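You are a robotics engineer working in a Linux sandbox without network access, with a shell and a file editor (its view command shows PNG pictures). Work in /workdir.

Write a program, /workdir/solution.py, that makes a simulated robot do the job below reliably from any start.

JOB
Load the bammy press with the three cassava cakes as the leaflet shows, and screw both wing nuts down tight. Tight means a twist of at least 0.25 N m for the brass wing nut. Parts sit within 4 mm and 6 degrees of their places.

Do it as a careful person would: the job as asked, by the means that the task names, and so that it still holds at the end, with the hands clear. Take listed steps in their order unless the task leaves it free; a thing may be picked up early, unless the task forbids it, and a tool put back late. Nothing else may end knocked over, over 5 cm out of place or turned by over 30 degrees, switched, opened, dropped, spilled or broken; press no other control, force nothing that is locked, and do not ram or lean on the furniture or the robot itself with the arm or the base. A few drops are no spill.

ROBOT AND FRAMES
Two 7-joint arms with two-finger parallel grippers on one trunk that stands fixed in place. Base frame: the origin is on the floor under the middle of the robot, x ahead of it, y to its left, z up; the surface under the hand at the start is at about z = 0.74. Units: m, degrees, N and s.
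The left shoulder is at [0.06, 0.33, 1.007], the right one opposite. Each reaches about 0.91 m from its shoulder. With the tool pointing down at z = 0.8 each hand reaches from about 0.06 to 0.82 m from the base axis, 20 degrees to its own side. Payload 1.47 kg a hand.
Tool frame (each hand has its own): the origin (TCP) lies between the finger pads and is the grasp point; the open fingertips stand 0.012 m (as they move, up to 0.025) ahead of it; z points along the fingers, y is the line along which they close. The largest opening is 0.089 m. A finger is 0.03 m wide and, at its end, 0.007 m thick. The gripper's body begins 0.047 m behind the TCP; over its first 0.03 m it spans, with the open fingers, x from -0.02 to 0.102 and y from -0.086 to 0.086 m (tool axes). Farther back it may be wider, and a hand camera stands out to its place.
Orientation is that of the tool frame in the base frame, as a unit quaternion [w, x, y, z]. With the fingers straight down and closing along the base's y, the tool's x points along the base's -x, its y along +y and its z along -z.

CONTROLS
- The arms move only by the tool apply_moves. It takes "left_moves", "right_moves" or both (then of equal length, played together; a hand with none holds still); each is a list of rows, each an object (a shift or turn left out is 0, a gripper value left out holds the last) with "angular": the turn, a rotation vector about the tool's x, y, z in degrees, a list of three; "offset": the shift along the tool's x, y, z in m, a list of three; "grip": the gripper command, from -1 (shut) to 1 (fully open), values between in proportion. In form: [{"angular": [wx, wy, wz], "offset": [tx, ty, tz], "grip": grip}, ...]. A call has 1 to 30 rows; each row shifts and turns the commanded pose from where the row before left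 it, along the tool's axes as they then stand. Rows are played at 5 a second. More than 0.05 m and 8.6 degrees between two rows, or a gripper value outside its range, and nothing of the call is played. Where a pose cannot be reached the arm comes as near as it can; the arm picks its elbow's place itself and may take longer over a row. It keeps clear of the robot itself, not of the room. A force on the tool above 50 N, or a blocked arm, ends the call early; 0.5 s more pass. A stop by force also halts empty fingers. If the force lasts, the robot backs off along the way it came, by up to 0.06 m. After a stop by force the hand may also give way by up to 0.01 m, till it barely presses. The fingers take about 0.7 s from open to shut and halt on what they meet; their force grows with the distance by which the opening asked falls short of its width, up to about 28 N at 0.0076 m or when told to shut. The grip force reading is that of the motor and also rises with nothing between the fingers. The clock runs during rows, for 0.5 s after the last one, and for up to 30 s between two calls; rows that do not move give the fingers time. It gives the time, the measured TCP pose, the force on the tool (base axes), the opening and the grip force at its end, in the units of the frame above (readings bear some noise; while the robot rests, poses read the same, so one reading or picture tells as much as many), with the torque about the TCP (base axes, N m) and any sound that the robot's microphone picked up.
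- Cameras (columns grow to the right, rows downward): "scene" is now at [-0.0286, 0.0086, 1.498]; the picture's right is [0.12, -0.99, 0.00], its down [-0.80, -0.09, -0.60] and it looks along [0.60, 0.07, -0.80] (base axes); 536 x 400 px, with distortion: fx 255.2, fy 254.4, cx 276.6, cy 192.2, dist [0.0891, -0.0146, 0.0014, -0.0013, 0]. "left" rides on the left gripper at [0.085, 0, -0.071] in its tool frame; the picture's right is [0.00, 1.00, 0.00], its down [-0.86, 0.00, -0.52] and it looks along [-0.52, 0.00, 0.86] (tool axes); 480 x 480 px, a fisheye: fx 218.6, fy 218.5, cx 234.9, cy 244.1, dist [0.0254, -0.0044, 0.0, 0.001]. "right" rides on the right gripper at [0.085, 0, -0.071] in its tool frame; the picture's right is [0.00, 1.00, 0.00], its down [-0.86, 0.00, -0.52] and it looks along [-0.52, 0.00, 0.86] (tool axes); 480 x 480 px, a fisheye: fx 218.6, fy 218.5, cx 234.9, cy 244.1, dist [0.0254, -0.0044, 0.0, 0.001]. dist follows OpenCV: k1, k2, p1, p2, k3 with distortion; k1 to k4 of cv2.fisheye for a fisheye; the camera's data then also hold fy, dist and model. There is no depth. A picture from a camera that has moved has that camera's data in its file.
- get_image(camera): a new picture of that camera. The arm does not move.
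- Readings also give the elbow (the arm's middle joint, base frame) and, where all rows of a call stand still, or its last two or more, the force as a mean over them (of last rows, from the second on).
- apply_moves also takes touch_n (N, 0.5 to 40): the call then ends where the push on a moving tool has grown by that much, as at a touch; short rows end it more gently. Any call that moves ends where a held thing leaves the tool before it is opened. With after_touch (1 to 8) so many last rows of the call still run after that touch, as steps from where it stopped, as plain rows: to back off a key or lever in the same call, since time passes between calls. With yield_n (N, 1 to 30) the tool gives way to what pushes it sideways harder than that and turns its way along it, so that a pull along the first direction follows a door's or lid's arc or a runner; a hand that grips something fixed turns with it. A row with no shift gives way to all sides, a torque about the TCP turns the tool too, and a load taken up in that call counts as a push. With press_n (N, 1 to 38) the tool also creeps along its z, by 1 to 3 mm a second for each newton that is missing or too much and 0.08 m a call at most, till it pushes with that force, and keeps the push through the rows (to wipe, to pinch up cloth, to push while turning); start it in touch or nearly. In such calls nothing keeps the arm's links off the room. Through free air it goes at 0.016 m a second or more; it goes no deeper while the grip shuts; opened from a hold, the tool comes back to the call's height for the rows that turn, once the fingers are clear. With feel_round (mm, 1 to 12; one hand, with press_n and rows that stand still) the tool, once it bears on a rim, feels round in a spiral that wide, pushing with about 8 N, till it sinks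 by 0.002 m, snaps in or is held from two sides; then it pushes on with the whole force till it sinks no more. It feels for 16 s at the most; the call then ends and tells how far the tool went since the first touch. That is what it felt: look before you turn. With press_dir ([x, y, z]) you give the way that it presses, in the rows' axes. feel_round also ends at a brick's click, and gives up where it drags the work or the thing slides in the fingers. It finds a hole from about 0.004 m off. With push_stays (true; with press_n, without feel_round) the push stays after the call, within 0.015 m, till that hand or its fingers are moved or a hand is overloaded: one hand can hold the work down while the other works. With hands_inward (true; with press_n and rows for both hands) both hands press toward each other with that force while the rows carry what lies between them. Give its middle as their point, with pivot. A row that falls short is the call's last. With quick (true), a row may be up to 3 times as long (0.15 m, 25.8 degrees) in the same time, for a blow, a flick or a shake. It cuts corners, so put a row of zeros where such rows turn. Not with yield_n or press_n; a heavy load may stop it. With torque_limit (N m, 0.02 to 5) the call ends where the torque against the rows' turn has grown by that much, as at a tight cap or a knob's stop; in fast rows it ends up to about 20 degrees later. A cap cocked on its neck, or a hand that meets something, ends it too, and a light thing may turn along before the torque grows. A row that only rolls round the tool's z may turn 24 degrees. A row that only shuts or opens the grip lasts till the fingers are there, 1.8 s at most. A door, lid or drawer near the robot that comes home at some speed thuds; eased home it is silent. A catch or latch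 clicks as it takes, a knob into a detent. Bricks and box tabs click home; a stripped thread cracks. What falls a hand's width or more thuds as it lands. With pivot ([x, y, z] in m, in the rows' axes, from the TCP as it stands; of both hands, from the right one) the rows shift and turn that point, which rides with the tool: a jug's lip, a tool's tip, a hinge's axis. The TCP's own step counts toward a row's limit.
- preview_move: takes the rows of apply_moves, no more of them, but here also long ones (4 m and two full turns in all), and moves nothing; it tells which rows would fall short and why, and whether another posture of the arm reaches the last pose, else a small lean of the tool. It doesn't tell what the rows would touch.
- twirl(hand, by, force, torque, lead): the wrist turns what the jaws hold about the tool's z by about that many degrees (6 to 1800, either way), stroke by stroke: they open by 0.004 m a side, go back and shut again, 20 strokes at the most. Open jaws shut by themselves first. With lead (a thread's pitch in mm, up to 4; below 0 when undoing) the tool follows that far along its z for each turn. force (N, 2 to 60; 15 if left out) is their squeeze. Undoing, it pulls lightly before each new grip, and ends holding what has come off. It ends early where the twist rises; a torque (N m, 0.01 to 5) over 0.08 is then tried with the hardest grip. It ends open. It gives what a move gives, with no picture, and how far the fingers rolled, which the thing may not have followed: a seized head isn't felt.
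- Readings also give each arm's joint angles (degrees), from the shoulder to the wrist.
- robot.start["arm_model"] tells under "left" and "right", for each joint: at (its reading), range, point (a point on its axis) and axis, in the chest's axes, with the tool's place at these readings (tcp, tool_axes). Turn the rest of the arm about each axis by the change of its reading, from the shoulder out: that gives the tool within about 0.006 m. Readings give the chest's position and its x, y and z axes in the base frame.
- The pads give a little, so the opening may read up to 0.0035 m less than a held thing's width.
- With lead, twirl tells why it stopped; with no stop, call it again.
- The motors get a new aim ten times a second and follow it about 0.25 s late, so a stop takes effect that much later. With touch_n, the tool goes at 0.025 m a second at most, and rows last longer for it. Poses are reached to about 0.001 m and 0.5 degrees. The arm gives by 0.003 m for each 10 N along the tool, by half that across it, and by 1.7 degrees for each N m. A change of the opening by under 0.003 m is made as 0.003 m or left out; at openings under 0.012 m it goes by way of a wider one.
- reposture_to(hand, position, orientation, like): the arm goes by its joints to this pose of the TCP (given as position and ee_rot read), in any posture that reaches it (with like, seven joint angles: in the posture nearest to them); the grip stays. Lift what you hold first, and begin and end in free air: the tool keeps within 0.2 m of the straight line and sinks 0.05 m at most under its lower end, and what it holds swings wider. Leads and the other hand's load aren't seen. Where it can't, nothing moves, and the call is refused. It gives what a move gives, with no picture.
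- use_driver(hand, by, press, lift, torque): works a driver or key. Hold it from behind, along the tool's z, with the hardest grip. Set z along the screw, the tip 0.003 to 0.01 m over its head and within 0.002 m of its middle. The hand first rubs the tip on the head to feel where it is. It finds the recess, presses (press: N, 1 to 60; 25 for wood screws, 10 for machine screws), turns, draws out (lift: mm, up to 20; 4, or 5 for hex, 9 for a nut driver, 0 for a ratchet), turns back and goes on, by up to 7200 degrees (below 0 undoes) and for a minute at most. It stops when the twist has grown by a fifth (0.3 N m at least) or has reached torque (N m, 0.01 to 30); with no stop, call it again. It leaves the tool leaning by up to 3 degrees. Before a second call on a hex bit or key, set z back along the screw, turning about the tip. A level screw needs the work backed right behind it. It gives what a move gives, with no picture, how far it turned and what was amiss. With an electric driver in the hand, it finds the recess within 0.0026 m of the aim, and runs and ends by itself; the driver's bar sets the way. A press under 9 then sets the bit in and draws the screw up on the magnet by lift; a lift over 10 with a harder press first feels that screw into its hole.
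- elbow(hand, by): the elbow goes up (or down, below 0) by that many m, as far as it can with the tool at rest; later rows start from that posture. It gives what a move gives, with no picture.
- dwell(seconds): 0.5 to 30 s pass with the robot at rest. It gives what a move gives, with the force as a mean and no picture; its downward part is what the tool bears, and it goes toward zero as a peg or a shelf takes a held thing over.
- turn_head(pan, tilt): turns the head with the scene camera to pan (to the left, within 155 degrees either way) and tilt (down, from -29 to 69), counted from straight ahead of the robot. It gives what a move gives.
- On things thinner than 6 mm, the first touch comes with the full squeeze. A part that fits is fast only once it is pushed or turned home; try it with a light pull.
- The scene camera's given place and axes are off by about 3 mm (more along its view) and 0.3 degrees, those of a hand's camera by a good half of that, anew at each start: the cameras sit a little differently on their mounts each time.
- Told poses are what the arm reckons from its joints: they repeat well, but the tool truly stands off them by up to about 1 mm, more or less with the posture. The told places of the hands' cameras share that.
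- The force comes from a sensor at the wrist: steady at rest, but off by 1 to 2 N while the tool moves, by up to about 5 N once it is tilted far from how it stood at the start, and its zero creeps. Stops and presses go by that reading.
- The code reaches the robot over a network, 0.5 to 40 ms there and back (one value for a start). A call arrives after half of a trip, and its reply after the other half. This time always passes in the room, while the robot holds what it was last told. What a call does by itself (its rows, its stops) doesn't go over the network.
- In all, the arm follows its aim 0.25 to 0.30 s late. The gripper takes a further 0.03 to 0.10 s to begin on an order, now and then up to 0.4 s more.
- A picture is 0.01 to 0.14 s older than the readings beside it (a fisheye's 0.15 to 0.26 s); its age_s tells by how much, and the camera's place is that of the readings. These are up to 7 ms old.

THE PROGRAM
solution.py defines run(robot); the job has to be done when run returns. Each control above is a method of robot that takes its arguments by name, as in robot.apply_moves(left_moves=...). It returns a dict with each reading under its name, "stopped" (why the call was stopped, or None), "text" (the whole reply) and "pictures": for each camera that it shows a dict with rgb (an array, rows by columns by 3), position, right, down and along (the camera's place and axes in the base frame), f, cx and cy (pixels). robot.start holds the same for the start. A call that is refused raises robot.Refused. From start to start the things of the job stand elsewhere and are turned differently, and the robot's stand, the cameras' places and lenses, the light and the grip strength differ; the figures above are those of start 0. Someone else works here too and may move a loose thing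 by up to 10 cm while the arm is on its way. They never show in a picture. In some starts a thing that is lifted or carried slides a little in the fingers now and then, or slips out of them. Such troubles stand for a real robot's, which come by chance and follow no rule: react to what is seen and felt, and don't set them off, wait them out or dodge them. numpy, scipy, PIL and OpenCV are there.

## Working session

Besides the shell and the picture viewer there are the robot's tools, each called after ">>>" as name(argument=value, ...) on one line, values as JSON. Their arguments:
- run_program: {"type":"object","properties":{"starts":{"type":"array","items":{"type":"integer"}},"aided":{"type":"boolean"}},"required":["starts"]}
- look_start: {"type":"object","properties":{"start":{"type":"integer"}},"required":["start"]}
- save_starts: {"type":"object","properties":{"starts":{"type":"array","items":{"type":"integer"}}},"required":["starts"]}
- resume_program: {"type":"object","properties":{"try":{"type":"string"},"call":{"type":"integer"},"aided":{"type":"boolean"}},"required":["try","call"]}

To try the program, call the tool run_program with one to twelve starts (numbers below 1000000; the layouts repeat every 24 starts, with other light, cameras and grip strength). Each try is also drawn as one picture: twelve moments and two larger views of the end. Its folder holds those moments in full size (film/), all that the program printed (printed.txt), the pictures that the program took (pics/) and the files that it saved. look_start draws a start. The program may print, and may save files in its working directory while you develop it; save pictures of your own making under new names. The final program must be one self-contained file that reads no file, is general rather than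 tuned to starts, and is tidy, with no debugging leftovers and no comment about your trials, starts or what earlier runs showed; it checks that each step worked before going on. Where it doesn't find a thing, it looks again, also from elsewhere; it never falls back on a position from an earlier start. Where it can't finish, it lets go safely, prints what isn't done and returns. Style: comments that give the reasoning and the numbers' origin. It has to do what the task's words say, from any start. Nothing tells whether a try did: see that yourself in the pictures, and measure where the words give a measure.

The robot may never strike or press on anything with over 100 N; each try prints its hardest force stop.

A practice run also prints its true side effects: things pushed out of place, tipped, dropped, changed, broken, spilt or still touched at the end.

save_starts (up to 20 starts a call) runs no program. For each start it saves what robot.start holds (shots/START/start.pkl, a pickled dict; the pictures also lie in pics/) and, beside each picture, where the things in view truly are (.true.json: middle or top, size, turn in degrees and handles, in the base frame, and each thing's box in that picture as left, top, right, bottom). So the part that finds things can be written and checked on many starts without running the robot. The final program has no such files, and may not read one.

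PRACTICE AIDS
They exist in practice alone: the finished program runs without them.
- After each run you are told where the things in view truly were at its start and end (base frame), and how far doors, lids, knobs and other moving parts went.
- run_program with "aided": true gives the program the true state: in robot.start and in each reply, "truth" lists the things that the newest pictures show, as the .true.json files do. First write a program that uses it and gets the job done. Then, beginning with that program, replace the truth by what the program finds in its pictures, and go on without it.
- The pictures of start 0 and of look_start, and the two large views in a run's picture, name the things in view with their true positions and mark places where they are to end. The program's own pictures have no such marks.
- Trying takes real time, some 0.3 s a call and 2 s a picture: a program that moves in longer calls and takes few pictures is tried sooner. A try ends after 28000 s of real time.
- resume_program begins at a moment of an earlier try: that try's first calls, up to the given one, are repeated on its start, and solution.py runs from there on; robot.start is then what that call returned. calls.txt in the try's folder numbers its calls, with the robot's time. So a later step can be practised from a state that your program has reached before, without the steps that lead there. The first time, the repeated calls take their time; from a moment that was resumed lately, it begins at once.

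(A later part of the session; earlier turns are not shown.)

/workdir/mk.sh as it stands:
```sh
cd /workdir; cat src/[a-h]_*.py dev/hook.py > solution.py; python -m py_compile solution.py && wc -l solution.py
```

```bash
cd /workdir; cat src/c_view.py src/d_world.py
```

```text
# ---------------------------------------------------------------- pictures

TABLE_COLOUR = np.array([88.0, 110.0, 134.0])    # the blue of the table under even light


def sample(image, pixels):
    """The image's values at pixels of any shape (..., 2), interpolated."""
    flat = pixels.reshape(-1, pixels.shape[-2] if pixels.ndim > 2 else 1, 2).astype(np.float32)
    values = cv2.remap(image, flat, None, cv2.INTER_LINEAR)
    return values.reshape(pixels.shape[:-1] + image.shape[2:])


class View:
    """A picture of a hand's fisheye camera, with the place that it was taken from."""

    def __init__(self, picture, tool, opening, mount, bias):
        left, _, right = np.linalg.svd(np.array([picture["right"], picture["down"], picture["along"]]).T)
        self.told = bias @ frame(picture["position"], left @ right)
        self.focal = np.array([picture["f"], picture["fy"]])
        self.centre = np.array([picture["cx"], picture["cy"]])
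        self.dist = np.r_[picture["dist"][::-1], 1.0]
        self.tool, self.opening = tool, opening
        self.remount(mount)
        # Each camera has its own cast and exposure: scale the channels till the table has its usual blue.
        image = cv2.GaussianBlur(picture["rgb"].astype(np.float32), (0, 0), 0.6)
        some = image[:300:3, ::3].reshape(-1, 3)
        blue = some[(some[:, 2] > 1.25 * some[:, 0]) & (some[:, 2] > 1.08 * some[:, 1]) & (some[:, 2] > 50)]
        gain = TABLE_COLOUR / np.median(blue, 0) if len(blue) > 300 else np.ones(3)
        self.image = image * gain.astype(np.float32)
        rows, columns = np.indices(image.shape[:2])
        self.lit = np.hypot(rows - self.centre[1], columns - self.centre[0]) < 238    # the fisheye's circle
        self.lit[:2] = self.lit[-2:] = self.lit[:, :2] = self.lit[:, -2:] = False

    def clear(self):
        """The pixels that show the room and not the hand, with a few to spare."""
        grid = np.indices(self.lit.shape)[::-1, ::4, ::4].transpose(1, 2, 0)
        seen = self.shows(self.eye + self.rays(grid.reshape(-1, 2))).reshape(grid.shape[:2])
        return cv2.resize(cv2.erode(seen.astype(np.float32), np.ones((3, 3))), self.lit.shape[::-1])

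    @functools.lru_cache(32)
    def pixels_of(self, colour):
        """1 where the picture has that colour. Ratios to the table's colour hold in light and shade."""
        red, light, blue = np.log((self.image + 4) / (TABLE_COLOUR + 4)).transpose(2, 0, 1)
        warm, green = red - blue, light - (red + blue) / 2
        grey = (warm > 0.35) & (warm < 0.8) & (abs(green) < 0.08)
        return {"blue": (abs(warm) < 0.2) & (light > -0.6), "paper": (warm > 0.35) & (green < 0.05),
                "grey": grey, "white": grey & (light > 0.1), "steel": np.clip(warm / 0.25 - 0.6, 0, 1) * (warm < 0.7),
                "brown": (warm > 0.75) & (green < -0.03), "tan": (warm > 0.8) & (green > 0) & (green < 0.11 * warm),
                "brass": (warm > 0.65) & (green > 0.12 * warm), "green": (warm < 0.6) & (green > 0.15)}[colour].astype(np.float32)

    def remount(self, mount):
        """Correct the told place by the mount's error: a shift and a turn along the camera's axes."""
        self.pose = nudged(self.told, mount, self.told[:3, :3])
        self.eye = self.pose[:3, 3]

    def move(self, correction):
        """Correct the arm's reckoning of where the picture was taken."""
        self.told, self.pose, self.tool = correction @ self.told, correction @ self.pose, correction @ self.tool
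        self.eye = self.pose[:3, 3]

    def project(self, points):
        local = (np.asarray(points) - self.eye) @ self.pose[:3, :3]
        off = np.hypot(local[..., 0], local[..., 1])
        angle = np.arctan2(off, local[..., 2])
        scale = angle * np.polyval(self.dist, angle ** 2) / np.maximum(off, 1e-12)
        return local[..., :2] * scale[..., None] * self.focal + self.centre

    def rays(self, pixels):
        flat = (np.asarray(pixels, float) - self.centre) / self.focal
        angle = bent = np.linalg.norm(flat, axis=-1)
        for _ in range(5):
            angle = bent / np.polyval(self.dist, angle ** 2)
        local = np.concatenate([unit(flat) * np.sin(angle)[..., None], np.cos(angle)[..., None]], -1)
        return local @ self.pose[:3, :3].T

    def on_level(self, pixels, z):
        rays = self.rays(pixels)
        return self.eye + rays * ((z - self.eye[2]) / np.minimum(rays[..., 2:], -1e-3))

    def depth(self, things, points):
        """Distance from the eye, on the way through each point, to the first of the (shape, pose) things."""
        result = np.full(len(points), np.inf)
        rays = unit(points - self.eye)
        for shape, pose in things:
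            eye, local = carry(inverse(pose), self.eye), rays @ pose[:3, :3]
            for solid in shape.solids:
                result = np.minimum(result, solid.entry(eye, local))
        return result

    def shows(self, points, things=()):
        """Which points lie in the picture and are hidden neither by the hand nor by the things."""
        columns, rows = np.clip(self.project(points), 0, np.array(self.lit.shape[::-1]) - 1).round().astype(int).T
        cover = self.depth([(hand_shape(round(self.opening / MM)), self.tool), *things], points)
        return self.lit[rows, columns] & (cover > np.linalg.norm(points - self.eye, axis=1) - 1 * MM)


# ---------------------------------------------------------------- fitting a shape to pictures

def traces(view, shape, pose, others):
    """The visible lines of a shape, in groups: points, tangents, outward directions, mix, width."""
    eye = carry(inverse(pose), view.eye)
    groups = [(m.points, m.tangents, m.outward, m.mix, m.width) for m in shape.marks if eye[2] > m.points[:, 2].min()]
    if shape.outlined:
        points, tangents, outward = map(np.vstack, zip(*[solid.contour(eye) for solid in shape.outlined]))
        # Only the outer outline counts: where the part lies over itself there is little to see.
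        aside = unit(np.cross(tangents, points - eye))
        aside *= np.sign((aside * outward).sum(1))[:, None]
        free = np.isinf(view.depth([(shape, pose)], carry(pose, points + 0.6 * MM * aside)))
        groups.append((points[free], tangents[free], aside[free], shape.mix, 0.0))
    for points, tangents, outward, mix, width in groups:
        seen = view.shows(carry(pose, points), [(shape, pose), *others])
        if seen.any():
            yield points[seen], tangents[seen], outward[seen], mix, width


def seek(view, pose, trace, reach):
    """Look across each point of a trace for its line: pixel found, the normal there, and the contrast."""
    points, tangents, outward, mix, width = trace
    pixels = view.project(carry(pose, points))
    along = unit(view.project(carry(pose, points + 0.1 * MM * tangents)) - pixels)
    out = view.project(carry(pose, points + 0.1 * MM * outward)) - pixels
    normal = along[:, ::-1] * [1, -1]
    per_metre = (normal * out).sum(1) / (0.1 * MM)
    normal *= np.sign(per_metre)[:, None]
    steps = np.arange(-reach, reach + 0.1, 0.5)
    grey = view.image @ mix.astype(np.float32)

    def profile(offset):
        line = pixels[:, None] + (steps + np.reshape(offset, (-1, 1)))[..., None] * normal[:, None]
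        return sum(sample(grey, line + k * along[:, None]) for k in (-1, 0, 1)) / 3

    if width:
        flank = width * abs(per_metre) / 2 + 1.3
        inner = np.maximum(flank - 2.3, 0)
        rise, fall = profile(-inner) - profile(-flank), profile(inner) - profile(flank)
        response = (rise + fall) / 2 - 0.2 * abs(rise - fall)
    else:
        response = profile(-1.0) - profile(1.0)
    before, peak, after = response[:, :-2], response[:, 1:-1], response[:, 2:]
    peaks = np.where((peak >= before) & (peak >= after), np.maximum(peak, 0), 0)
    best = np.arange(len(peaks)), (peaks * (1 - 0.4 * (steps[1:-1] / reach) ** 2)).argmax(1)    # the nearer the better
    bend = np.maximum(2 * peak[best] - before[best] - after[best], 1e-6)
    offset = steps[1:-1][best[1]] + np.clip(0.25 * (after[best] - before[best]) / bend, -0.25, 0.25)
    return pixels + offset[:, None] * normal, normal, peaks[best]


class Fit:
    """The pose that lays a shape's lines on those of the pictures.

    spread says how far off the guess may be (m and degrees, along axes); reaches are the search
    widths in pixels, round by round. With mount given, the camera's mount is fitted as well.
    score is the share of the visible lines that were found where the fitted pose puts them;
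    slop widens what counts as there, for things very near the camera.
    """

    MOUNT_SPREAD = np.array([3 * MM, 3 * MM, 5 * MM, 0.3, 0.3, 0.3])    # from the robot's description

    def __init__(self, views, shape, guess, spread, reaches=(6, 4, 2.5, 2), others=(), axes=np.eye(3), mount=None, slop=1):
        spread = np.r_[spread, self.MOUNT_SPREAD] if mount is not None else np.array(spread, float)
        state = np.zeros(len(spread)) if mount is None else np.r_[np.zeros(6), mount] / spread
        self.pose, self.mount, self.score, self.count = guess, mount, 0.0, 0

        def settle(state):
            self.pose = nudged(guess, (state * spread)[:6], axes)
            if mount is not None:
                self.mount = (state * spread)[6:]
                for view in views:
                    view.remount(self.mount)

        def misses(state):
            settle(state)
            return np.concatenate([((view.project(carry(self.pose, points)) - pixels) * normal).sum(1)
                                   for view, points, pixels, normal, _ in found])

        for reach in reaches:
            settle(state)
            found = [(view, trace[0], *seek(view, self.pose, trace, reach))
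                     for view in views for trace in traces(view, shape, self.pose, others)]
            self.count = sum(len(entry[1]) for entry in found)
            if self.count < 8:
                self.score = 0.0
                return
            contrast = np.concatenate([entry[4] for entry in found])
            trust = contrast ** 2 / (contrast ** 2 + 8.0 ** 2)
            miss = misses(state)
            slopes = np.array([(misses(state + 1e-3 * step) - miss) / 1e-3 for step in np.eye(len(state))]).T
            change = np.zeros(len(state))
            for width in np.geomspace(reach / 2, reach / 5, 6):
                weight = trust / (1 + ((miss + slopes @ change) / width) ** 2) ** 2
                normal_matrix = slopes.T @ (slopes * weight[:, None]) + np.eye(len(state))
                change = -np.linalg.solve(normal_matrix, slopes.T @ (weight * miss) + state)
            state = state + change
            self.score = float(np.mean((abs(misses(state)) < slop * shape.slop) & (contrast > 5)))


# ---------------------------------------------------------------- finding things

# How far a fit may move from its guess: x, y, z in m, then turns about them in degrees.
SLIDING = (10 * MM, 10 * MM, 1e-6, 1e-4, 1e-4, 8)
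FREE = (10 * MM, 10 * MM, 6 * MM, 12, 12, 8)
WIDE_SEARCH = (10, 6, 4, 2.5, 2)


def overhead(views, colour, level, cell, area):
    """Lay the pictures out on a level as seen from above: the spots, their share of a colour, and which are seen."""
    eyes = np.array([view.eye[:2] for view in views])
    low, high = np.maximum(eyes.min(0) - 0.34, area[0]), np.minimum(eyes.max(0) + 0.34, area[1])
    spots = np.stack(np.meshgrid(*map(np.arange, low, high, (cell, cell)), [level], indexing="ij"), -1)[:, :, 0]
    total, weight = np.zeros((2, *spots.shape[:2]), np.float32)
    for view in views:
        pixels, distance = view.project(spots), np.linalg.norm(spots - view.eye, axis=-1)
        # The nearest camera counts most; past 55 degrees from the vertical things hide each other.
        trust = sample(view.clear, pixels) * (view.eye[2] - level > 0.57 * distance) / distance ** 6
        total += trust * sample(view.pixels_of(colour), pixels)
        weight += trust
    return spots, total / np.maximum(weight, 1e-6), (weight > 0).astype(np.float32)


@functools.lru_cache(None)
def stencil(shape, yaw, cell):
    """Masks of a shape's footprint and of a band round it, each summing to 1."""
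    fine, band = cell / 3, max(2 * cell, 5 * MM)
    size = 2 * int((np.hypot(shape.half_length, shape.half_width) + 2 * band) / cell) + 1
    inside = np.zeros((3 * size, 3 * size), np.uint8)
    for solid in shape.solids:
        corners = carry(turn(z=yaw), solid.corners)[:, 1::-1] / fine + (3 * size - 1) / 2
        cv2.fillConvexPoly(inside, cv2.convexHull(corners.round().astype(np.int32)), 1)
    away = cv2.distanceTransform(1 - inside, cv2.DIST_L2, 3) * fine
    masks = [cv2.resize(np.float32(mask), (size, size), interpolation=cv2.INTER_AREA)
             for mask in (inside, (away > 1.5 * MM) & (away < 1.5 * MM + band))]
    return [mask / mask.sum() for mask in masks]


def likely_poses(views, shape, area):
    """Upright poses on the table at which the shape's colour fills its footprint and ends there, best first."""
    cell = 4 * MM if shape.long else 2 * MM
    spots, share, seen = overhead(views, shape.colour, TABLE + shape.level, cell, area)
    yaws = [0] if shape.round else range(0, 180, 3 if shape.long else 15)
    scores = []
    for yaw in yaws:
        (inside, inside_seen), (band, band_seen) = (
            [cv2.filter2D(layer, -1, mask, borderType=cv2.BORDER_CONSTANT) for layer in (share, seen)]
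            for mask in stencil(shape, yaw, cell))
        scores.append(inside / np.maximum(inside_seen, 0.8) - band / np.maximum(band_seen, 0.5))
    best, which = np.max(scores, 0), np.argmax(scores, 0)
    for _ in range(COUNT[shape] + 2):
        at = np.unravel_index(best.argmax(), best.shape)
        # A ring's rim and a nut's wings never fill their footprint, and the tall leaflet spills over its own.
        if best[at] < (0.3 if shape in (RING, NUT, LEAFLET) else 0.5):
            return
        yield standing(*spots[at][:2], TABLE, yaws[which[at]])
        best[np.linalg.norm(spots - spots[at], axis=-1) < (0.1 if shape.long else 0.035)] = 0


class Relief:
    """The height of whatever stands on the table, each thing widened by a margin, on a grid of 1 mm."""

    CORNER = np.array([0.1, -0.9])

    def __init__(self, bodies, margin):
        self.heights = np.full((1100, 1900), TABLE, np.float32)
        for shape, pose in bodies:
            for solid in shape.solids:
                corners = carry(pose, solid.corners)[:, :2]
                (i0, i1), (j0, j1) = self.cells(np.array([corners.min(0) - margin, corners.max(0) + margin + MM]))
                spots = np.mgrid[i0:i1, j0:j1].transpose(1, 2, 0) * MM + self.CORNER
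                self.heights[i0:i1, j0:j1] = np.maximum(self.heights[i0:i1, j0:j1], solid.top(pose, spots, margin))

    def cells(self, points):
        cells = np.clip((points[..., :2] - self.CORNER) / MM + 0.5, 0, np.array(self.heights.shape) - 1).astype(int)
        return cells[..., 0], cells[..., 1]

    def under(self, points):
        return self.heights[self.cells(points)]

    def lift(self, points):
        """How far the points have to rise to be clear (below 0 if they are)."""
        return float((self.under(points) - points[:, 2]).max())


class Thing:
    def __init__(self, shape, pose):
        self.shape, self.pose = shape, pose
        self.fixed = shape in (PRESS, LEAFLET)    # also true of a part once it is in its place

    @property
    def middle(self):
        return carry(self.pose, UP * self.shape.height / 2)

    def covers(self, pose):
        """Whether a pose lies within its footprint."""
        return np.all(abs(carry(inverse(self.pose), pose[:3, 3])[:2]) < (self.shape.half_length, self.shape.half_width))


def look_of(shape, pose):
    return shape.fallen if pose[2, 2] < 0.7 else shape


def attitudes(shape, yaw):
    """Ways in which a thing may lie, 15 degrees apart; a long one hardly turns from the yaw that it had."""
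    if shape.long:
        return [turn(z=yaw + z) @ turn(y=y) @ turn(x=x) for z in range(-12, 13, 3) for y in (-18, -12, -6, 0, 6, 12, 18)
                for x in (-30, -15, 0, 15, 30)]
    # Rings and cakes are the same either way up.
    tilts = range(0, 91 if shape in (RING, CAKE) else 181, 15)
    return [turn(z=z) @ turn(x=x) for x in tilts
            for z in np.arange(0, 360, 15 / max(np.sin(np.radians(x)), 0.04 if shape.round else 1))]


def hunt(views, shape, near, radius, others):
    """The best fit of a thing that lies in any attitude, on whatever is there, within the radius of a pose."""
    ground, centring = Relief(others, 0), shift(z=-shape.height / 2)
    steps = np.arange(-radius, radius + MM, 3 * MM)
    spots = np.array([(x, y, 0) for x in steps for y in steps if np.hypot(x, y) <= radius]) + near[:3, 3] * (1, 1, 0)
    blurred = [cv2.GaussianBlur(view.image, (0, 0), 1.0) for view in views]
    guesses = []
    for attitude in attitudes(shape, heading(near)):
        # Let it sink on each spot till it rests, and see how much of its lines shows there.
        skin = carry(attitude @ centring, shape.skin[::len(shape.skin) // 200 + 1])
        rests = spots + UP * (ground.under(spots[:, None] + skin) - skin[:, 2]).max(1, keepdims=True)
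        typical = shift(*near[:2, 3], np.median(rests[:, 2])) @ attitude @ centring
        strength = []
        for view, image in zip(views, blurred):
            for points, _, outward, mix, width in traces(view, look_of(shape, attitude), typical, ()):
                points, outward = carry(attitude @ centring, points[::2]), carry(attitude, outward[::2])
                inner, on, outer = (sample(image, view.project(rests[:, None] + points + side * outward)) @ mix
                                    for side in (-2.5 * MM, 0, 2.5 * MM))
                strength.append(np.clip(on - (inner + outer) / 2 if width else inner - outer, -5, 15))
        if strength:
            strength = np.hstack(strength).mean(1)
            guesses += [(strength[k], shift(*rests[k]) @ attitude @ centring) for k in np.argsort(-strength)[:2]]
    guesses.sort(key=lambda guess: -guess[0])
    fits = [Fit(views, look_of(shape, guess), guess, FREE, others=others) for _, guess in guesses[:30]]
    # A true fit shows enough of the thing, and neither floats nor cuts into what it lies on.
    fits = [fit for fit in fits if fit.count >= 25 and abs(ground.lift(carry(fit.pose, shape.skin))) < 8 * MM]
    return max(fits, key=lambda fit: fit.score, default=None)


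class World:
    """What is known of the table and the things on it."""

    def __init__(self, views):
        spots, blue, seen = overhead(views, "blue", TABLE, 10 * MM, ((0.1, -0.9), (1.1, 1.0)))
        rows, columns = (np.flatnonzero(blue.sum(axis) > 0.25 * seen.sum(axis) + 5) for axis in (1, 0))
        self.area = spots[rows[0], columns[0], :2], spots[rows[-1], columns[-1], :2]
        self.things = []
        self.failed = []    # tool poses in which a grasp went wrong

    def of(self, shape):
        return [thing for thing in self.things if thing.shape is shape]

    def loose(self, shape):
        return [thing for thing in self.of(shape) if not thing.fixed]

    def supposing(self, extra=(), without=None):
        """The world as it would be with more things in it, or with one less."""
        other = copy.copy(self)
        other.things = [thing for thing in self.things if thing is not without] + list(extra)
        return other

    def bodies(self, but=None, near=None):
        """Shapes and poses of the things: all but one, and if asked only those near a pose."""
        return [(thing.shape, thing.pose) for thing in self.things if thing is not but
                and (near is None or apart(thing.pose, near) < 0.2 + thing.shape.half_length)]

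    def measure(self, thing, views):
        """Fit a thing afresh from about where it is thought to be. It stands level unless it plainly does not."""
        shape, others = thing.shape, self.bodies(thing, thing.pose)
        views = sorted(views, key=lambda view: np.linalg.norm(view.eye - thing.middle))[:4]
        level, ground = standing(*thing.middle[:2], TABLE, heading(thing.pose)), Relief(others, 0)
        if shape.long:
            # The search places long things less well along their length than across it.
            guesses = [level @ shift(x=along) for along in (0, -12 * MM, 12 * MM)]
        else:
            guesses = [shift(z=z - TABLE) @ level for z in {TABLE, float(ground.under(level[:3, 3]))}]
        best = max((Fit(views, shape, guess, SLIDING, WIDE_SEARCH, others) for guess in guesses), key=lambda fit: fit.score)
        odd = []
        if lean(thing.pose) > 1 or thing.pose[2, 3] > TABLE + 15 * MM:
            odd.append(Fit(views, look_of(shape, thing.pose), thing.pose, FREE, others=others))
        propped = ground.lift(carry(best.pose, shape.corners)) > 3 * MM
        if not shape.long and max(fit.score for fit in [best, *odd]) < (0.85 if propped else 0.6):
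            odd.append(hunt(views, shape, shift(*thing.middle), 15 * MM, others))
        odd = max(filter(None, odd), key=lambda fit: fit.score, default=None)
        if odd: dbg('      odd', shape.name, 'level %.2f odd %.2f %.0f deg' % (best.score, odd.score, lean(odd.pose)))  # dev
        if odd and odd.score > best.score + 0.12 and (lean(odd.pose) > 8 or odd.pose[2, 3] > best.pose[2, 3] + 6 * MM):
            best = odd
        thing.pose = best.pose
        return best.score

    def discover(self, views, shape, enough=0.5):
        """Add the things of a kind that the pictures show on the table and that are not known yet."""
        for pose in likely_poses(views, shape, self.area):
            if any(thing.covers(pose) for thing in self.things if thing.shape is not BOARD or shape is BOARD):
                continue    # that colour belongs to a known thing
            new = Thing(shape, pose)
            if len(self.of(shape)) < COUNT[shape] and self.measure(new, views) > enough:
                dbg('      found', shape.name, new.middle, 'lean %.0f' % lean(new.pose)) if len(views) < 3 else 0  # dev
                self.things.append(new)

    def review(self, view, wanted=None):
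        """Forget the loose things that a picture shows to be gone, and find where they are now."""
        for thing in [thing for thing in self.things if not thing.fixed]:
            others = self.bodies(thing, thing.pose)
            plain = (np.linalg.norm(thing.middle[:2] - view.eye[:2]) < view.eye[2] - TABLE
                     and view.shows(carry(thing.pose, thing.shape.corners), others).mean() > 0.7)
            if plain or thing is wanted:
                fit = Fit([view], look_of(thing.shape, thing.pose), thing.pose, SLIDING, WIDE_SEARCH, others)
                if fit.score < 0.3 or apart(fit.pose, thing.pose) > 9 * MM:
                    dbg('      gone', thing.shape.name, thing.middle, '%.2f %.0f' % (fit.score, apart(fit.pose, thing.pose) / MM))  # dev
                    self.things.remove(thing)
        for shape in COUNT:
            if len(self.of(shape)) < COUNT[shape]:
                self.discover([view], shape)
```

```bash
cd /workdir; cat src/e_arm.py src/f_plan.py; cat dev/hook.py dev/sum.py
```

```text
# ---------------------------------------------------------------- the arms

DOWN = frame(axes=np.diag([-1.0, 1.0, -1.0]))    # fingers down, camera on the -x side
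WIDE = 0.0887                                     # the opening at grip 1


class Trouble(Exception):
    """A step did not go as it should."""


def swing_and_yaw(pose):
    """Split a tool's attitude into a yaw about the vertical and, after it, a swing away from it."""
    axis = np.cross(-UP, pose[:3, 2])
    swing = unit(axis) * np.degrees(np.arccos(np.clip(-pose[2, 2], -1, 1)))
    return swing, heading(turn(*-swing) @ pose @ DOWN)


class Arm:
    # From the arm's model: upper arm and forearm together, and the wrist's centre behind and beside the TCP.
    STRETCH, WRIST_BACK, WRIST_ASIDE = 0.649, 0.247, 0.076
    ROLL_LIMIT = 150    # of the last joint's 175 degrees; the rest is for the elbow's drift

    def __init__(self, robot, side):
        self.robot, self.side = robot, side
        self.sign = 1 if side == "left" else -1
        self.shoulder = np.add(robot.start["chest position"], robot.start["arm_model"][side]["point"][0])
        self.mount = np.zeros(6)    # the error of its camera's mount
        self.bias = np.eye(4)       # and of its own reckoning, so that both arms agree on where the press is
        self.read(robot.start)

    def read(self, reply):
        w, x, y, z = reply[self.side + "_ee_rot"]
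        self.pose = self.bias @ frame(reply[self.side + "_position"], Rotation.from_quat([x, y, z, w]).as_matrix())
        self.opening = reply[self.side + "_gripper_width"]
        self.squeeze = reply[self.side + "_grasp_force"]
        self.force = np.array(reply[self.side + "_contact_force"])
        self.torque = np.array(reply[self.side + "_ft_torque"])
        self.reply = reply
        return reply["stopped"]

    # ---- where the arm can go

    def outward(self, position):
        return bearing(position[:2] - self.shoulder[:2])

    def roll(self, pose):
        """The last joint's angle, near enough: 0 with the camera on the side away from the shoulder."""
        return wrap(swing_and_yaw(pose)[1] - self.outward(pose[:3, 3] - self.WRIST_BACK * pose[:3, 2]) - 180)

    def slack(self, pose):
        """How much farther the arm could stretch at this pose."""
        to_flange = pose[:3, 3] - self.WRIST_BACK * pose[:3, 2] - self.shoulder
        along = to_flange @ pose[:3, 2]
        across = np.sqrt(max(to_flange @ to_flange - along ** 2, 0))
        return self.STRETCH - np.hypot(along, across - self.WRIST_ASIDE)

    def reaches(self, pose, spare=0.012):
        """The arm is neither stretched nor folded up (a wrist nearer than 0.2 m), and the roll is in range."""
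        return spare < self.slack(pose) < self.STRETCH - 0.2 and abs(self.roll(pose)) < self.ROLL_LIMIT

    def drawn_in(self, pose):
        """The pose, moved towards the shoulder as far as is needed to reach it."""
        inward = unit((self.shoulder - pose[:3, 3]) * (1, 1, 0))
        return shift(*(inward * 1.1 * max(0, 4 * MM - self.slack(pose)))) @ pose

    def stance(self, x, y, z, roll=0.0, tilt=0.0):
        """A tool pose with that roll, its fingers leaning away from the shoulder by tilt."""
        return shift(x, y, z) @ turn(z=self.outward(np.array([x, y]))) @ turn(y=-tilt) @ turn(z=180 + roll) @ DOWN

    def within(self, pose, radius, z):
        """An upright stance at that height, as near to a pose as the radius from the shoulder allows."""
        out = pose[:2, 3] - self.shoulder[:2]
        x, y = self.shoulder[:2] + unit(out) * np.clip(np.linalg.norm(out), 0.3, radius)
        return self.stance(x, y, z, self.roll(pose) if pose[2, 2] < 0 else 0)

    def course(self, start, end, shares):
        """Poses along the straight line; the tool yaws the way round that the last joint allows."""
        (swing_a, yaw_a), (swing_b, yaw_b) = swing_and_yaw(start), swing_and_yaw(end)
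        sweep = self.roll(end) - self.roll(start) + wrap(self.outward(end[:3, 3]) - self.outward(start[:3, 3]))
        sweep = wrap(yaw_b - yaw_a) if abs(wrap(yaw_b - yaw_a)) < 20 else sweep + wrap(yaw_b - yaw_a - sweep)
        return [shift(*(start[:3, 3] * (1 - s) + end[:3, 3] * s)) @ turn(*(swing_a * (1 - s) + swing_b * s))
                @ turn(z=yaw_a + sweep * s) @ DOWN for s in shares]

    def steps(self, start, end, length, angle):
        """The course cut into steps of at most that length and angle."""
        probe = self.course(start, end, [0, 0.01])
        count = max(np.linalg.norm(end[:3, 3] - start[:3, 3]) / length,
                    100 * np.linalg.norm(turn_between(*probe)) / angle, 1)
        return self.course(start, end, np.linspace(0, 1, int(np.ceil(count)) + 1)[1:])

    # ---- moving

    def play(self, rows, **options):
        return self.read(self.robot.apply_moves(**{self.side + "_moves": rows}, **options))

    def follow(self, poses, **options):
        """Play the poses as rows. Returns why the robot stopped, or None."""
        for first in range(0, len(poses), 30):
            chain = [self.pose, *poses[first:first + 30]]
            rows = [{"offset": (inverse(a) @ b)[:3, 3].tolist(), "angular": turn_between(a, b).tolist()}
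                    for a, b in zip(chain, chain[1:])]
            stopped = self.play(rows, **options)
            if stopped:
                return stopped
        return None

    def go(self, *goals, speed=0.2, rest=0):
        """Move through free air, and then stand for so many rows."""
        poses = []
        for start, end in zip([self.pose, *goals], goals):
            poses += self.steps(start, end, speed / 5, 7.5)
        stopped = self.follow(poses + [goals[-1]] * rest)
        if stopped or np.linalg.norm(self.pose[:3, 3] - goals[-1][:3, 3]) > 10 * MM:
            raise Trouble(f"the {self.side} arm did not get where it was sent ({stopped})")

    def feel(self, goal, force, step):
        """Move in short steps till the goal or a touch. Returns how far short of the goal it ended."""
        self.follow(self.steps(self.pose, goal, step, 3), touch_n=force)
        return float((goal[:3, 3] - self.pose[:3, 3]) @ goal[:3, 2])

    def repose(self, goal):
        """Go by the joints to a pose high above the table, ending with the elbow up."""
        x, y, z, w = Rotation.from_matrix(goal[:3, :3]).as_quat()
        like = [-self.sign * self.outward(goal[:3, 3]), 20, 0, 95, 0, 60, self.sign * self.roll(goal)]
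        try:
            self.read(self.robot.reposture_to(hand=self.side, position=goal[:3, 3].tolist(),
                                              orientation=[w, x, y, z], like=like))
        except self.robot.Refused:
            self.go(goal)

    def correct(self, correction, views):
        """Put its reckoning right, also for pictures already taken."""
        self.bias, self.pose = correction @ self.bias, correction @ self.pose
        for view in views:
            view.move(correction)

    def open_to(self, opening):
        rows = [{"grip": float(np.clip(2 * opening / WIDE - 1, -1, 1))}]
        if self.play(rows):    # a stop may have halted the fingers on their way
            self.play(rows)

    def rest(self, seconds):
        self.read(self.robot.dwell(seconds=seconds))

    def look(self):
        self.rest(0.5)    # a picture is up to 0.26 s older than its readings
        picture = self.robot.get_image(camera=self.side)["pictures"][self.side]
        return View(picture, self.pose, self.opening, self.mount, self.bias)


# ---------------------------------------------------------------- planning

@dataclasses.dataclass(frozen=True)
class Grip:
    """A way to take a part; lengths in mm."""
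    width: int               # of the part between the pads
    tips: tuple              # lowest and highest place for the fingertips above the part's underside
    yaws: tuple = (0, 180)   # of the tool against the part
    leans: tuple = (0,)      # about the tool's x: only for parts that cannot be met from the side that suits the arm
    asked: int = 0           # the opening asked for to hold it
    drop: int = 3            # how far above its seat it may be let go
    beyond: float = 4        # how far past that height the hand goes on if it feels nothing
    shy: float = 4           # the part is not in if it is stopped higher than this on the way there
    fits: bool = True        # whether the part can go into the press in this grip

    def holds(self, arm):
        """Whether the readings are those of fingers on such a part. Empty and at rest, the squeeze reads under 0.3 N."""
        return abs(arm.opening / MM - (self.asked or self.width)) < 5 and arm.squeeze > 0.6


ALL_ROUND = tuple(range(0, 360, 15))
GRIPS = {
    # The fingers meet the 9 mm fences just before the pan is down.
    PAN: [Grip(82, (7, 11), leans=(0, -12, 12), drop=10, shy=2.5)],
    # The fingertips stay above the pan's wall, which stands 14 mm over the seats.
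    RING: [Grip(59, (17, 26), ALL_ROUND, drop=5)],
    # A cake gives 1 mm for 0.65 N, so this squeezes it with some 3 N, well under the 7 N that dent it.
    # There is no room for fingers in a ring: the cake is let go once its lower end is in.
    CAKE: [Grip(50, (7, 13), ALL_ROUND, asked=42, drop=36, beyond=1)],
    # By the knob, above the ring's rim; it is let go just above its cake, so as not to dent it.
    PLUNGER: [Grip(24, (21, 30), ALL_ROUND, beyond=-1.5, shy=5)],
    BAR: [Grip(34, (3, 11), leans=(0, -12, 12, -24, 24))],
    # By the hub: the pads miss the wings up to 27 degrees either way. By the tips of the wings only to move it.
    NUT: [Grip(20, (3, 6), (0, 22, 158, 180, 202, 338)), Grip(45, (4, 12), (90, 270), fits=False)],
}
PITCH = (-24, 46)                  # how far the tool may pitch about its closing axis; below 0 the camera dips
HOVER, HIGH = 45 * MM, 120 * MM    # how far back from a grasp the part is looked at


def excess_pitch(held):
    """By how much more than it may the tool would have to pitch to stand its load upright."""
    pitch = np.degrees(np.arctan2(held[0, 2], -held[2, 2]))
    return pitch - np.clip(pitch, *PITCH)


@dataclasses.dataclass
class Hold:
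    """A planned grasp. It is square if the part stands level and the tool points straight down on it."""
    arm: Arm
    grip: Grip
    tool: np.ndarray
    opening: float
    square: bool
    cost: float


@dataclasses.dataclass
class Load:
    """How a thing sits in the hand; held is its pose in the tool frame."""
    hold: Hold
    held: np.ndarray


class Planner:
    """Finds poses and ways for a hand that are clear of everything but the thing that it deals with."""

    # Room to spare round the hand, gap between each pad and the part (mm), and the price of making do with that.
    ROOM = ((7, 8, 0), (4, 5, 1.5), (1.5, 3, 4))
    LINK = lathe([(70, 0), (50, -50), (1, -70)], sides=12, spacing=12 * MM).skin()    # underside of wrist or forearm

    def __init__(self, world, thing):
        self.world, self.thing, self.shape = world, thing, thing and thing.shape
        bodies = world.bodies(thing)
        self.relief = functools.lru_cache(None)(lambda margin: Relief(bodies, margin * MM))

    def lift(self, arm, tool, opening, margin):
        """How far the hand, at an opening in mm, and the arm behind it have to rise to be clear."""
        wrist = tool[:3, 3] - arm.WRIST_BACK * tool[:3, 2]
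        links = [self.LINK + wrist + share * (arm.shoulder - wrist) for share in (0, 0.15, 0.3)]
        return self.relief(margin).lift(np.vstack([carry(tool, hand_shape(opening).skin), *links]))

    @staticmethod
    def strain(arm, tool):
        """A price for postures near the arm's limits, and a small one for turning the hand."""
        return ((arm.roll(tool) / arm.ROLL_LIMIT) ** 4 + max(0, 2 - arm.slack(tool) / (20 * MM))
                + np.linalg.norm(turn_between(arm.pose, tool)) / 300)

    def grasps(self, arm, pose, square):
        """Price, grip and tool pose of each grasp on the thing at that pose that the arm can reach."""
        for grip in GRIPS[self.shape]:
            ends = [(x * 15 * MM, y * grip.width * MM / 2, 0) for x in SIDES for y in SIDES]
            for yaw, pitch, side in itertools.product(grip.yaws, range(-96, 97, 12), grip.leans):
                if square != (grip.fits and pitch == side == 0 and lean(pose) < 8):
                    continue
                # The middle of the pads, 8 mm behind the fingertips, lies on the part's axis.
                tips = turn(z=yaw) @ DOWN @ turn(y=pitch) @ turn(x=side) @ shift(z=8 * MM)
                rise = grip.tips[0] * MM - carry(tips, ends)[:, 2].min()
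                tool = pose @ shift(z=rise) @ tips @ shift(z=-fingertip(grip.width * MM))
                if tool[2, 2] < -0.64 and tool[2, 0] > -0.5 and arm.reaches(tool) and arm.reaches(tool @ shift(z=-HIGH)):
                    failures = sum(apart(tool, failed) < 20 * MM and np.linalg.norm(turn_between(tool, failed)) < 25
                                   for failed in self.world.failed)
                    price = (lean(tool) / 12 + 6 * abs(tool[2, 1]) + abs(excess_pitch(inverse(tips))) / 6
                             + (not grip.fits) + 3 * failures)
                    yield price + self.strain(arm, tool), grip, tool

    def hold(self, arm, pose, square):
        """The best grasp that is clear of the other things, or None; if square, one that can fit the part to the press."""
        best = None
        for cost, grip, tool in sorted(self.grasps(arm, pose, square), key=lambda grasp: grasp[0]):
            for margin, gap, price in self.ROOM:
                if best and cost + price >= best.cost:
                    break
                opening = min(grip.width + 2 * gap, 88)
                passes = [(0, grip.width), (0, opening), (HOVER / 2, opening), (HOVER, opening), (HIGH, opening)]
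                rise = max(0, 2 * MM + max(self.lift(arm, tool @ shift(z=-back), width, margin) for back, width in passes))
                total = cost + price + rise / (3 * MM)
                if rise < (grip.tips[1] - grip.tips[0]) * MM and not (best and total >= best.cost):
                    best = Hold(arm, grip, shift(z=rise) @ tool, opening * MM, square, total)
        return best

    def release(self, arm, grip, held, pose, yaws, margin):
        """The best tool pose in which to let the thing go at that pose, turned by one of the yaws; or None.

        held is the thing's pose in the tool frame. Where the fingers have no room, it is let go higher up.
        """
        options = []
        for yaw in yaws:
            tool = pose @ turn(z=yaw) @ inverse(held)
            if arm.reaches(tool, 8 * MM) and arm.reaches(shift(z=HOVER) @ tool, 8 * MM):
                drop = max(0, *(self.lift(arm, tool, width, margin) + MM for width in (grip.width, min(grip.width + 10, 88))))
                if drop < grip.drop * MM:
                    options.append((self.strain(arm, tool) + drop / (10 * MM), shift(z=drop) @ tool))
        return min(options, key=lambda option: option[0])[1] if options else None

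    def seating(self, arm, place, held=None):
        """The tool pose that lets the thing go in its place in the press, or None."""
        grip = GRIPS[self.shape][0]
        if held is None:
            held = inverse(shift(z=grip.tips[0] * MM + fingertip(grip.width * MM)) @ DOWN)
        if self.shape is NUT:
            yaws = [arm.outward(place[:3, 3]) + 90 - heading(place @ inverse(held))]    # a stroke begins at a roll of 90
        else:
            # The fingers close across the press, where the neighbours leave room.
            yaws = np.array([0, 180]) - self.shape.round * heading(inverse(held))
        return self.release(arm, grip, held, place, yaws, 3)

    def staging(self, arm, grip, held, takers, towards):
        """The tool pose that sets the thing down on a free spot from which one of the takers can take it squarely.

        A thing that had fallen over is turned upright as far as the tool can pitch; it drops the rest of the way.
        """
        righted = shift(*held[:3, 3]) @ turn(y=excess_pitch(held)) @ frame(axes=held[:3, :3])
        low, high = self.world.area
        spots = np.mgrid[low[0] + 0.09:0.8:0.025, low[1] + 0.09:high[1] - 0.09:0.025].reshape(2, -1).T
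        detour = 0.7 * np.linalg.norm(spots - self.thing.pose[:2, 3], axis=1) + np.linalg.norm(spots - towards[:2, 3], axis=1)
        for room in (35, 20, 8):
            for (x, y), yaw in itertools.product(spots[np.argsort(detour)], [0] if self.shape.round else range(0, 180, 30)):
                pose = standing(x, y, TABLE, yaw)
                points = carry(pose, self.shape.skin[::7])
                if (self.relief(room).under(points).max() > TABLE + MM
                        or np.any(points[:, :2] < low + 0.04) or np.any(points[:, :2] > high - 0.04)):
                    continue
                tool = self.release(arm, dataclasses.replace(grip, drop=10), righted, pose, grip.yaws, 7)
                # Well within reach, so that a little sliding or a rough first measure does not spoil it.
                if tool is not None and any(taker.slack(shift(z=0.1) @ pose @ DOWN) > 0.04 and self.hold(taker, pose, True)
                                            for taker in takers):
                    lowest = carry(tool @ held, self.shape.corners)[:, 2].min()
                    return shift(z=max(TABLE - lowest, self.lift(arm, tool, grip.width, 7) + MM)) @ tool
        return None

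    def route(self, arm, goal, held=None):
        """Poses that lead to the goal, or to the lowest clear point above it.

        A carried thing is kept low and over bare table if it can be, so that little harm is done if it slips.
        """
        cloud = hand_shape(round(arm.opening / MM)).skin[::2]
        if held is not None:
            cloud = np.vstack([cloud, carry(held, self.shape.skin[::3])])
        relief, clearance = self.relief(15), 20 * MM    # room for a load to slide down in the fingers
        middle = arm.course(arm.pose, goal, [0.5])[0]
        options = []
        for aside in [None, *itertools.product((-0.2, -0.1, 0, 0.1), (-0.2, -0.1, 0, 0.1, 0.2))]:
            corners = [arm.pose, goal] if aside is None else [arm.pose, shift(*aside) @ middle, goal]
            poses = [arm.pose] + [pose for a, b in zip(corners, corners[1:]) for pose in arm.steps(a, b, 12 * MM, 2.5)]
            lifts = np.array([max(0, relief.lift(carry(pose, cloud)) + clearance) for pose in poses])
            # Rise early and sink late, by at most 10 mm from one pose to the next.
            away = np.maximum(abs(np.subtract.outer(*[np.arange(len(poses))] * 2)) - 1, 0)
            lifts = (lifts - 10 * MM * away).max(1)
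            poses = [shift(z=lift) @ pose for lift, pose in zip(lifts, poses)]
            if all(arm.slack(pose) > -8 * MM for pose in poses[::2]) and (aside is None or arm.reaches(corners[1])):
                options.append((np.sum(1 + lifts / (30 * MM)), poses))
                if held is None or options[0][0] < 1.3 * len(poses):
                    break
        if not options:
            raise Trouble(f"the {arm.side} arm finds no clear way")
        poses = min(options, key=lambda option: option[0])[1]
        return [arm.drawn_in(pose) for pose in poses[:-1:3] + poses[-1:]]


def choose(world, arms, things, place=None):
    """Of the things, the one to take next for a place, and how; None if none can be taken.

    One that can go straight in comes first, then one that would have to be brought nearer anyway.
    The places are filled from the left, so among equals it is the leftmost.
    """
    options = []
    for thing in things:
        planner = Planner(world, thing)
        holds = [planner.hold(arm, thing.pose, True) or planner.hold(arm, thing.pose, False) for arm in arms]
        holds = [(not hold.square or place is None or planner.seating(hold.arm, place) is None, hold) for hold in holds if hold]
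        if holds:
            detour, hold = min(holds, key=lambda option: 10 * option[0] + option[1].cost)
            options.append(((detour, hold.square, -thing.pose[1, 3]), thing, hold))
    return min(options, key=lambda option: option[0])[1:] if options else None

# ---- dev hook
import pickle, time, traceback
LOG=[]; T0=time.time(); DBG=open('debug.txt','w'); CALLS=[0]
np.set_printoptions(precision=2,suppress=True,linewidth=200)
NAMES={'drip pan':'pan','pierced ring':'ring','cassava cake':'cake','wooden plunger':'plunger','press bar':'bar','brass wing nut':'nut','cassava board':'board','leaflet':'leaflet'}
def dbg(*a): print(*a,file=DBG,flush=True)
def _f(v,n=1): return ' '.join('%.*f'%(n,x) for x in v)
def _true(view,thing,middle):
    c=[t for t in view.truth or [] if NAMES.get(t['name'])==thing.shape.name]
    return min(c,key=lambda t:np.linalg.norm(t['centre']-middle)) if c else None
def dbg_thing(tag,thing,view):
    t=_true(view,thing,thing.middle)
    dbg('  ',tag,thing.shape.name,_f(thing.middle*1e3),'yaw %.1f lean %.0f'%(heading(thing.pose),lean(thing.pose)),'' if not t else '| err '+_f((thing.middle-t['centre'])*1e3)+' yaw %.0f tilt %.0f'%(t['yaw'],t['tilt']))
def dbg_held(thing,load,seen,fit,view,arm):
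    h=UP*thing.shape.height/2; t=_true(view,thing,carry(arm.pose@load.held,h))
    LOG[-1]['held']=(thing.shape.name,load.held.copy())
    dbg('   held %.2f seen-thought'%fit.score,_f((carry(seen,h)-carry(load.held,h))*1e3),'|',_f(turn_between(inverse(load.held),inverse(seen))),'' if not t else '| true-thought '+_f((carry(inverse(arm.pose),t['centre'])-carry(load.held,h))*1e3)+' tilt %.0f'%t['tilt'],'w %.1f sq %.1f'%(arm.opening*1e3,arm.squeeze))
def dbg_arm(tag,a,g=None):
    txt=a.reply['text']; k=max(txt.find('sound'),txt.find('heard'))
    dbg('  ',tag,'#%d t %.0f'%(CALLS[0],a.reply['t']),'w %.1f sq %.1f'%(a.opening*1e3,a.squeeze),'F',_f(a.force),'T',_f(a.torque,2),'' if g is None else 'err '+_f((a.pose[:3,3]-g[:3,3])*1e3)+' | '+_f(turn_between(g,a.pose)),(a.reply['stopped'] or '')[:50],txt[k-10:k+80] if k>=0 else '')
def dbg_world(w): dbg('world',w.area,', '.join('%s %s'%(t.shape.name,_f(t.middle*1e3,0))+(' lean %.0f'%lean(t.pose))*int(lean(t.pose)>1) for t in w.things))
def look(self):
    self.read(self.robot.dwell(seconds=0.5))
    r=self.robot.get_image(camera=self.side); picture=r["pictures"][self.side]
    LOG.append(dict(tag=traceback.extract_stack()[-2].name,hand=self.side,pic=dict(picture),last={k:v for k,v in self.reply.items() if k not in('pictures','text','truth')},truth=r.get('truth'),mount=self.mount.copy(),bias=self.bias.copy(),world=[(t.shape.name,t.pose.copy(),t.fixed) for t in JOB[0].world.things] if JOB[0].world else []))
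    LOG[-1]['pic']['png']=cv2.imencode('.png',LOG[-1]['pic'].pop('rgb'))[1]
    v=View(picture,self.pose,self.opening,self.mount,self.bias); v.n=len(LOG)-1; v.truth=r.get('truth')
    dbg(f'      pic {v.n} {LOG[-1]["tag"]} {self.side} #{CALLS[0]} t={self.reply["t"]:.0f}')
    return v
Arm.look=look
JOB=[None]; _init=Job.__init__
def init(self,robot): JOB[0]=self; _init(self,robot)
Job.__init__=init
class Proxy:
    def __init__(self,r): self._r=r; self.start=r.start; self.Refused=r.Refused
    def __getattr__(self,n):
        f=getattr(self._r,n)
        def call(**k):
            CALLS[0]+=1
            try: r=f(**k)
            except self.Refused as e: dbg('   REFUSED',n,str(e)[:200]); raise
            if r.get('stopped') and 'touch_n' not in k and 'torque_limit' not in k: dbg('   STOPPED',n,'#%d'%CALLS[0],r['stopped'][:200])
            return r
        return call
_run=run
def run(robot):
    try: _run(Proxy(robot))
    except Exception: dbg(traceback.format_exc()); raise
    finally:
        pickle.dump(LOG,open('log.pkl','wb')); print('real time',round(time.time()-T0),'pictures',len(LOG))
import sys,re
# compact view of a debug file
for run in sys.argv[1:]:
    print('#####',run); out=[]; n=0
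    for l in open(f'/workdir/runs/{run}/debug.txt'):
        l=l.strip(); w=l.split()
        if not w or w[0] in('world','over','down','shut','measure','align','calibrated','seated','STOPPED'): continue
        if w[0]=='pic': n=w[1]
        elif w[0]=='==': out.append('\n'+f'p{n} '+re.sub(r' lean 0| cost 0\.\d|square|\s+0\.74| \d+\.\d+$','',l[3:]))
        elif w[0]=='measured':
            m=re.search(r'lean (\d+).*err (\S+) (\S+) (\S+) .*tilt (\d+)',l)
            if m and (float(w[1])<.65 or max(abs(float(m[i])) for i in(2,3,4))>3 or m[1]!='0' or m[5]!='0'): out.append(f'm{w[1]}({m[2]},{m[3]},{m[4]};{m[1]}/{m[5]})')
            elif not m and float(w[1])<.65: out.append(f'm{w[1]}')
        elif w[0]=='held':
            v=[float(x) for x in w[3:6]+w[7:10]]; t=[float(x) for x in w[12:15]] if 'true-thought' in l else [0]
            if float(w[1])<.6 or max(map(abs,v[:3]))>2 or max(map(abs,t))>3.5 or max(map(abs,v[3:]))>3: out.append(f'h{w[1]}({",".join(w[3:6])};{",".join(w[7:10])}'+(f' T{",".join(w[12:15])};{w[16]}' if len(t)>1 else '')+')')
        elif w[0] in('lowered','pressed','pulled'): m=re.search(r'err \S+ \S+ (\S+)',l); out.append({'lowered':'z','pressed':'P','pulled':'U'}[w[0]]+m[1])
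        elif w[0]=='set': out.append('setdown')
        elif w[0]=='seated?':
            x=[float(v) for v in re.findall(r'-?\d+\.\d*(?:e-?\d+)?',l)]
            out.append('?%.2f(%.1f,%.1f)'%tuple(x[:3])+(' free%.2f z%.1f l%.0f'%(x[5],x[8],x[9]) if x[5]>x[0]+.08 else ''))
        elif w[0]=='stroke': out.append('s'+('!'+w[1] if 'stopped' in l else ''))
        elif w[0]=='tighten': out.append('T'+l.split(' T ')[1].split()[2])
        else: out.append('<'+re.sub(r'did not get where it was sent|stopped in row|; the commanded.*|TROUBLE|\(\w+ hand\): the','',l)[:90]+'>')
    print(re.sub(r'(T-?0\.0\d )+','T.. ',re.sub(r'(?<= )(s )+','s.. ',' '.join(out))))
```

```bash
cd /workdir; sed -i "s/'seated','STOPPED'): continue/'seated','STOPPED','closing','odd'): continue/" dev/sum.py; sh mk.sh
```

```text
1640 solution.py
```

>>> run_program(starts=[58,67,50], aided=true)

```text
start 58: the program ran to its end; ended at 1118 s after 776 calls; force stops 0; side effects: none; picture: runs/017_start58/film.png
truly, at the start (base frame, m): drip pan middle [0.461, 0.3, 0.749], turned 78.0 degrees; pierced ring middle [0.872, 0.451, 0.759], turned 62.0 degrees; cassava cake middle [0.64, -0.044, 0.76], turned -153.0 degrees; wooden plunger middle [0.747, -0.177, 0.763], turned 105.0 degrees; pierced ring middle [0.707, 0.521, 0.759], turned 63.0 degrees; cassava cake middle [0.774, -0.091, 0.751], turned 91.0 degrees; wooden plunger middle [0.514, 0.101, 0.763], turned 12.0 degrees; pierced ring middle [0.53, 0.513, 0.759], turned -173.0 degrees; cassava cake middle [0.538, 0.012, 0.751], turned -125.0 degrees; wooden plunger middle [0.669, -0.371, 0.763], turned 66.0 degrees; press bar middle [0.769, 0.195, 0.751], turned 87.0 degrees; brass wing nut middle [0.682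, 0.411, 0.752], turned -138.0 degrees; brass wing nut middle [0.865, -0.148, 0.752], turned -158.0 degrees; cassava board middle [0.591, -0.178, 0.746], turned -97.0 degrees
truly, at the end (base frame, m): drip pan middle [0.638, 0.171, 0.779], turned 90.0 degrees; pierced ring middle [0.638, 0.095, 0.793], turned 151.0 degrees; wooden plunger middle [0.638, 0.172, 0.819], turned 166.0 degrees; pierced ring middle [0.638, 0.247, 0.793], turned -118.0 degrees; wooden plunger middle [0.638, 0.246, 0.819], turned 12.0 degrees; pierced ring middle [0.639, 0.171, 0.793], turned 156.0 degrees; wooden plunger middle [0.638, 0.094, 0.819], turned -56.0 degrees; press bar middle [0.639, 0.171, 0.853], turned 90.0 degrees; brass wing nut middle [0.638, 0.318, 0.876], turned -122.0 degrees; brass wing nut middle [0.638, 0.022, 0.876], turned -80.0 degrees
Trying again: the fingers did not get round the nut.
Trying again: the fingers did not get round the nut.
Trying again: the fingers did not get round the nut.
The press is loaded and both wing nuts are tight.
real time 1963 pictures 117

start 67: the program ran to its end; ended at 1037 s after 751 calls; force stops 0; side effects: none; picture: runs/017_start67/film.png
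truly, at the start (base frame, m): drip pan middle [0.408, 0.336, 0.749], turned 57.0 degrees; pierced ring middle [0.623, 0.408, 0.759], turned 151.0 degrees; cassava cake middle [0.414, -0.129, 0.763], turned -147.0 degrees; wooden plunger middle [0.619, -0.204, 0.763], turned -179.0 degrees; pierced ring middle [0.756, 0.414, 0.759], turned 63.0 degrees; cassava cake middle [0.742, -0.356, 0.751], turned 89.0 degrees; wooden plunger middle [0.745, -0.248, 0.763], turned 126.0 degrees; pierced ring middle [0.671, 0.318, 0.759], turned 88.0 degrees; cassava cake middle [0.386, 0.001, 0.751], turned -131.0 degrees; wooden plunger middle [0.902, -0.214, 0.763], turned -106.0 degrees; press bar middle [0.718, 0.07, 0.751], turned -90.0 degrees; brass wing nut middle [0.67, 0.052, 0.752], turned -74.0 degrees; brass wing nut middle [0.697, -0.169, 0.752], turned 104.0 degrees; cassava board middle [0.422, -0.168, 0.746], turned -96.0 degrees
truly, at the end (base frame, m): drip pan middle [0.589, 0.07, 0.779], turned 90.0 degrees; pierced ring middle [0.59, 0.146, 0.793], turned -13.0 degrees; wooden plunger middle [0.587, 0.07, 0.819], turned -61.0 degrees; pierced ring middle [0.589, -0.006, 0.793], turned -147.0 degrees; wooden plunger middle [0.591, -0.005, 0.819], turned 143.0 degrees; pierced ring middle [0.588, 0.07, 0.793], turned 73.0 degrees; wooden plunger middle [0.59, 0.146, 0.819], turned 132.0 degrees; press bar middle [0.587, 0.07, 0.853], turned 90.0 degrees; brass wing nut middle [0.588, 0.218, 0.876], turned 58.0 degrees; brass wing nut middle [0.588, -0.078, 0.876], turned -119.0 degrees; cassava board middle [0.422, -0.168, 0.746], turned -96.0 degrees
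The press is loaded and both wing nuts are tight.
real time 1943 pictures 111

start 50: the program ran to its end; ended at 1057 s after 754 calls; force stops 0; side effects: none; picture: runs/017_start50/film.png
truly, at the start (base frame, m): drip pan middle [0.447, 0.215, 0.749], turned 87.0 degrees; pierced ring middle [0.654, 0.481, 0.759], turned -117.0 degrees; cassava cake middle [0.496, -0.429, 0.751], turned -131.0 degrees; wooden plunger middle [0.639, -0.535, 0.763], turned -31.0 degrees; pierced ring middle [0.903, 0.302, 0.759], turned 136.0 degrees; cassava cake middle [0.761, -0.469, 0.751], turned -51.0 degrees; wooden plunger middle [0.444, -0.024, 0.763], turned -60.0 degrees; pierced ring middle [0.572, 0.257, 0.759], turned -127.0 degrees; cassava cake middle [0.694, -0.187, 0.757], turned 136.0 degrees; wooden plunger middle [0.91, -0.353, 0.763], turned 42.0 degrees; press bar middle [0.742, 0.043, 0.751], turned 86.0 degrees; brass wing nut middle [0.783, 0.274, 0.752], turned -150.0 degrees; brass wing nut middle [0.769, -0.317, 0.752], turned -168.0 degrees
truly, at the end (base frame, m): drip pan middle [0.637, 0.021, 0.779], turned 90.0 degrees; pierced ring middle [0.638, 0.097, 0.793], turned 122.0 degrees; wooden plunger middle [0.639, 0.022, 0.819], turned 90.0 degrees; pierced ring middle [0.638, -0.055, 0.793], turned -135.0 degrees; wooden plunger middle [0.638, 0.096, 0.819], turned -179.0 degrees; pierced ring middle [0.638, 0.021, 0.793], turned -143.0 degrees; wooden plunger middle [0.639, -0.055, 0.819], turned -78.0 degrees; press bar middle [0.639, 0.019, 0.853], turned 90.0 degrees; brass wing nut middle [0.638, 0.168, 0.876], turned -132.0 degrees; brass wing nut middle [0.638, -0.128, 0.876], turned -79.0 degrees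; cassava board middle [0.623, -0.31, 0.746], turned -92.0 degrees
Trying again: the cake did not come up with the hand.
The press is loaded and both wing nuts are tight.
real time 1907 pictures 114
```

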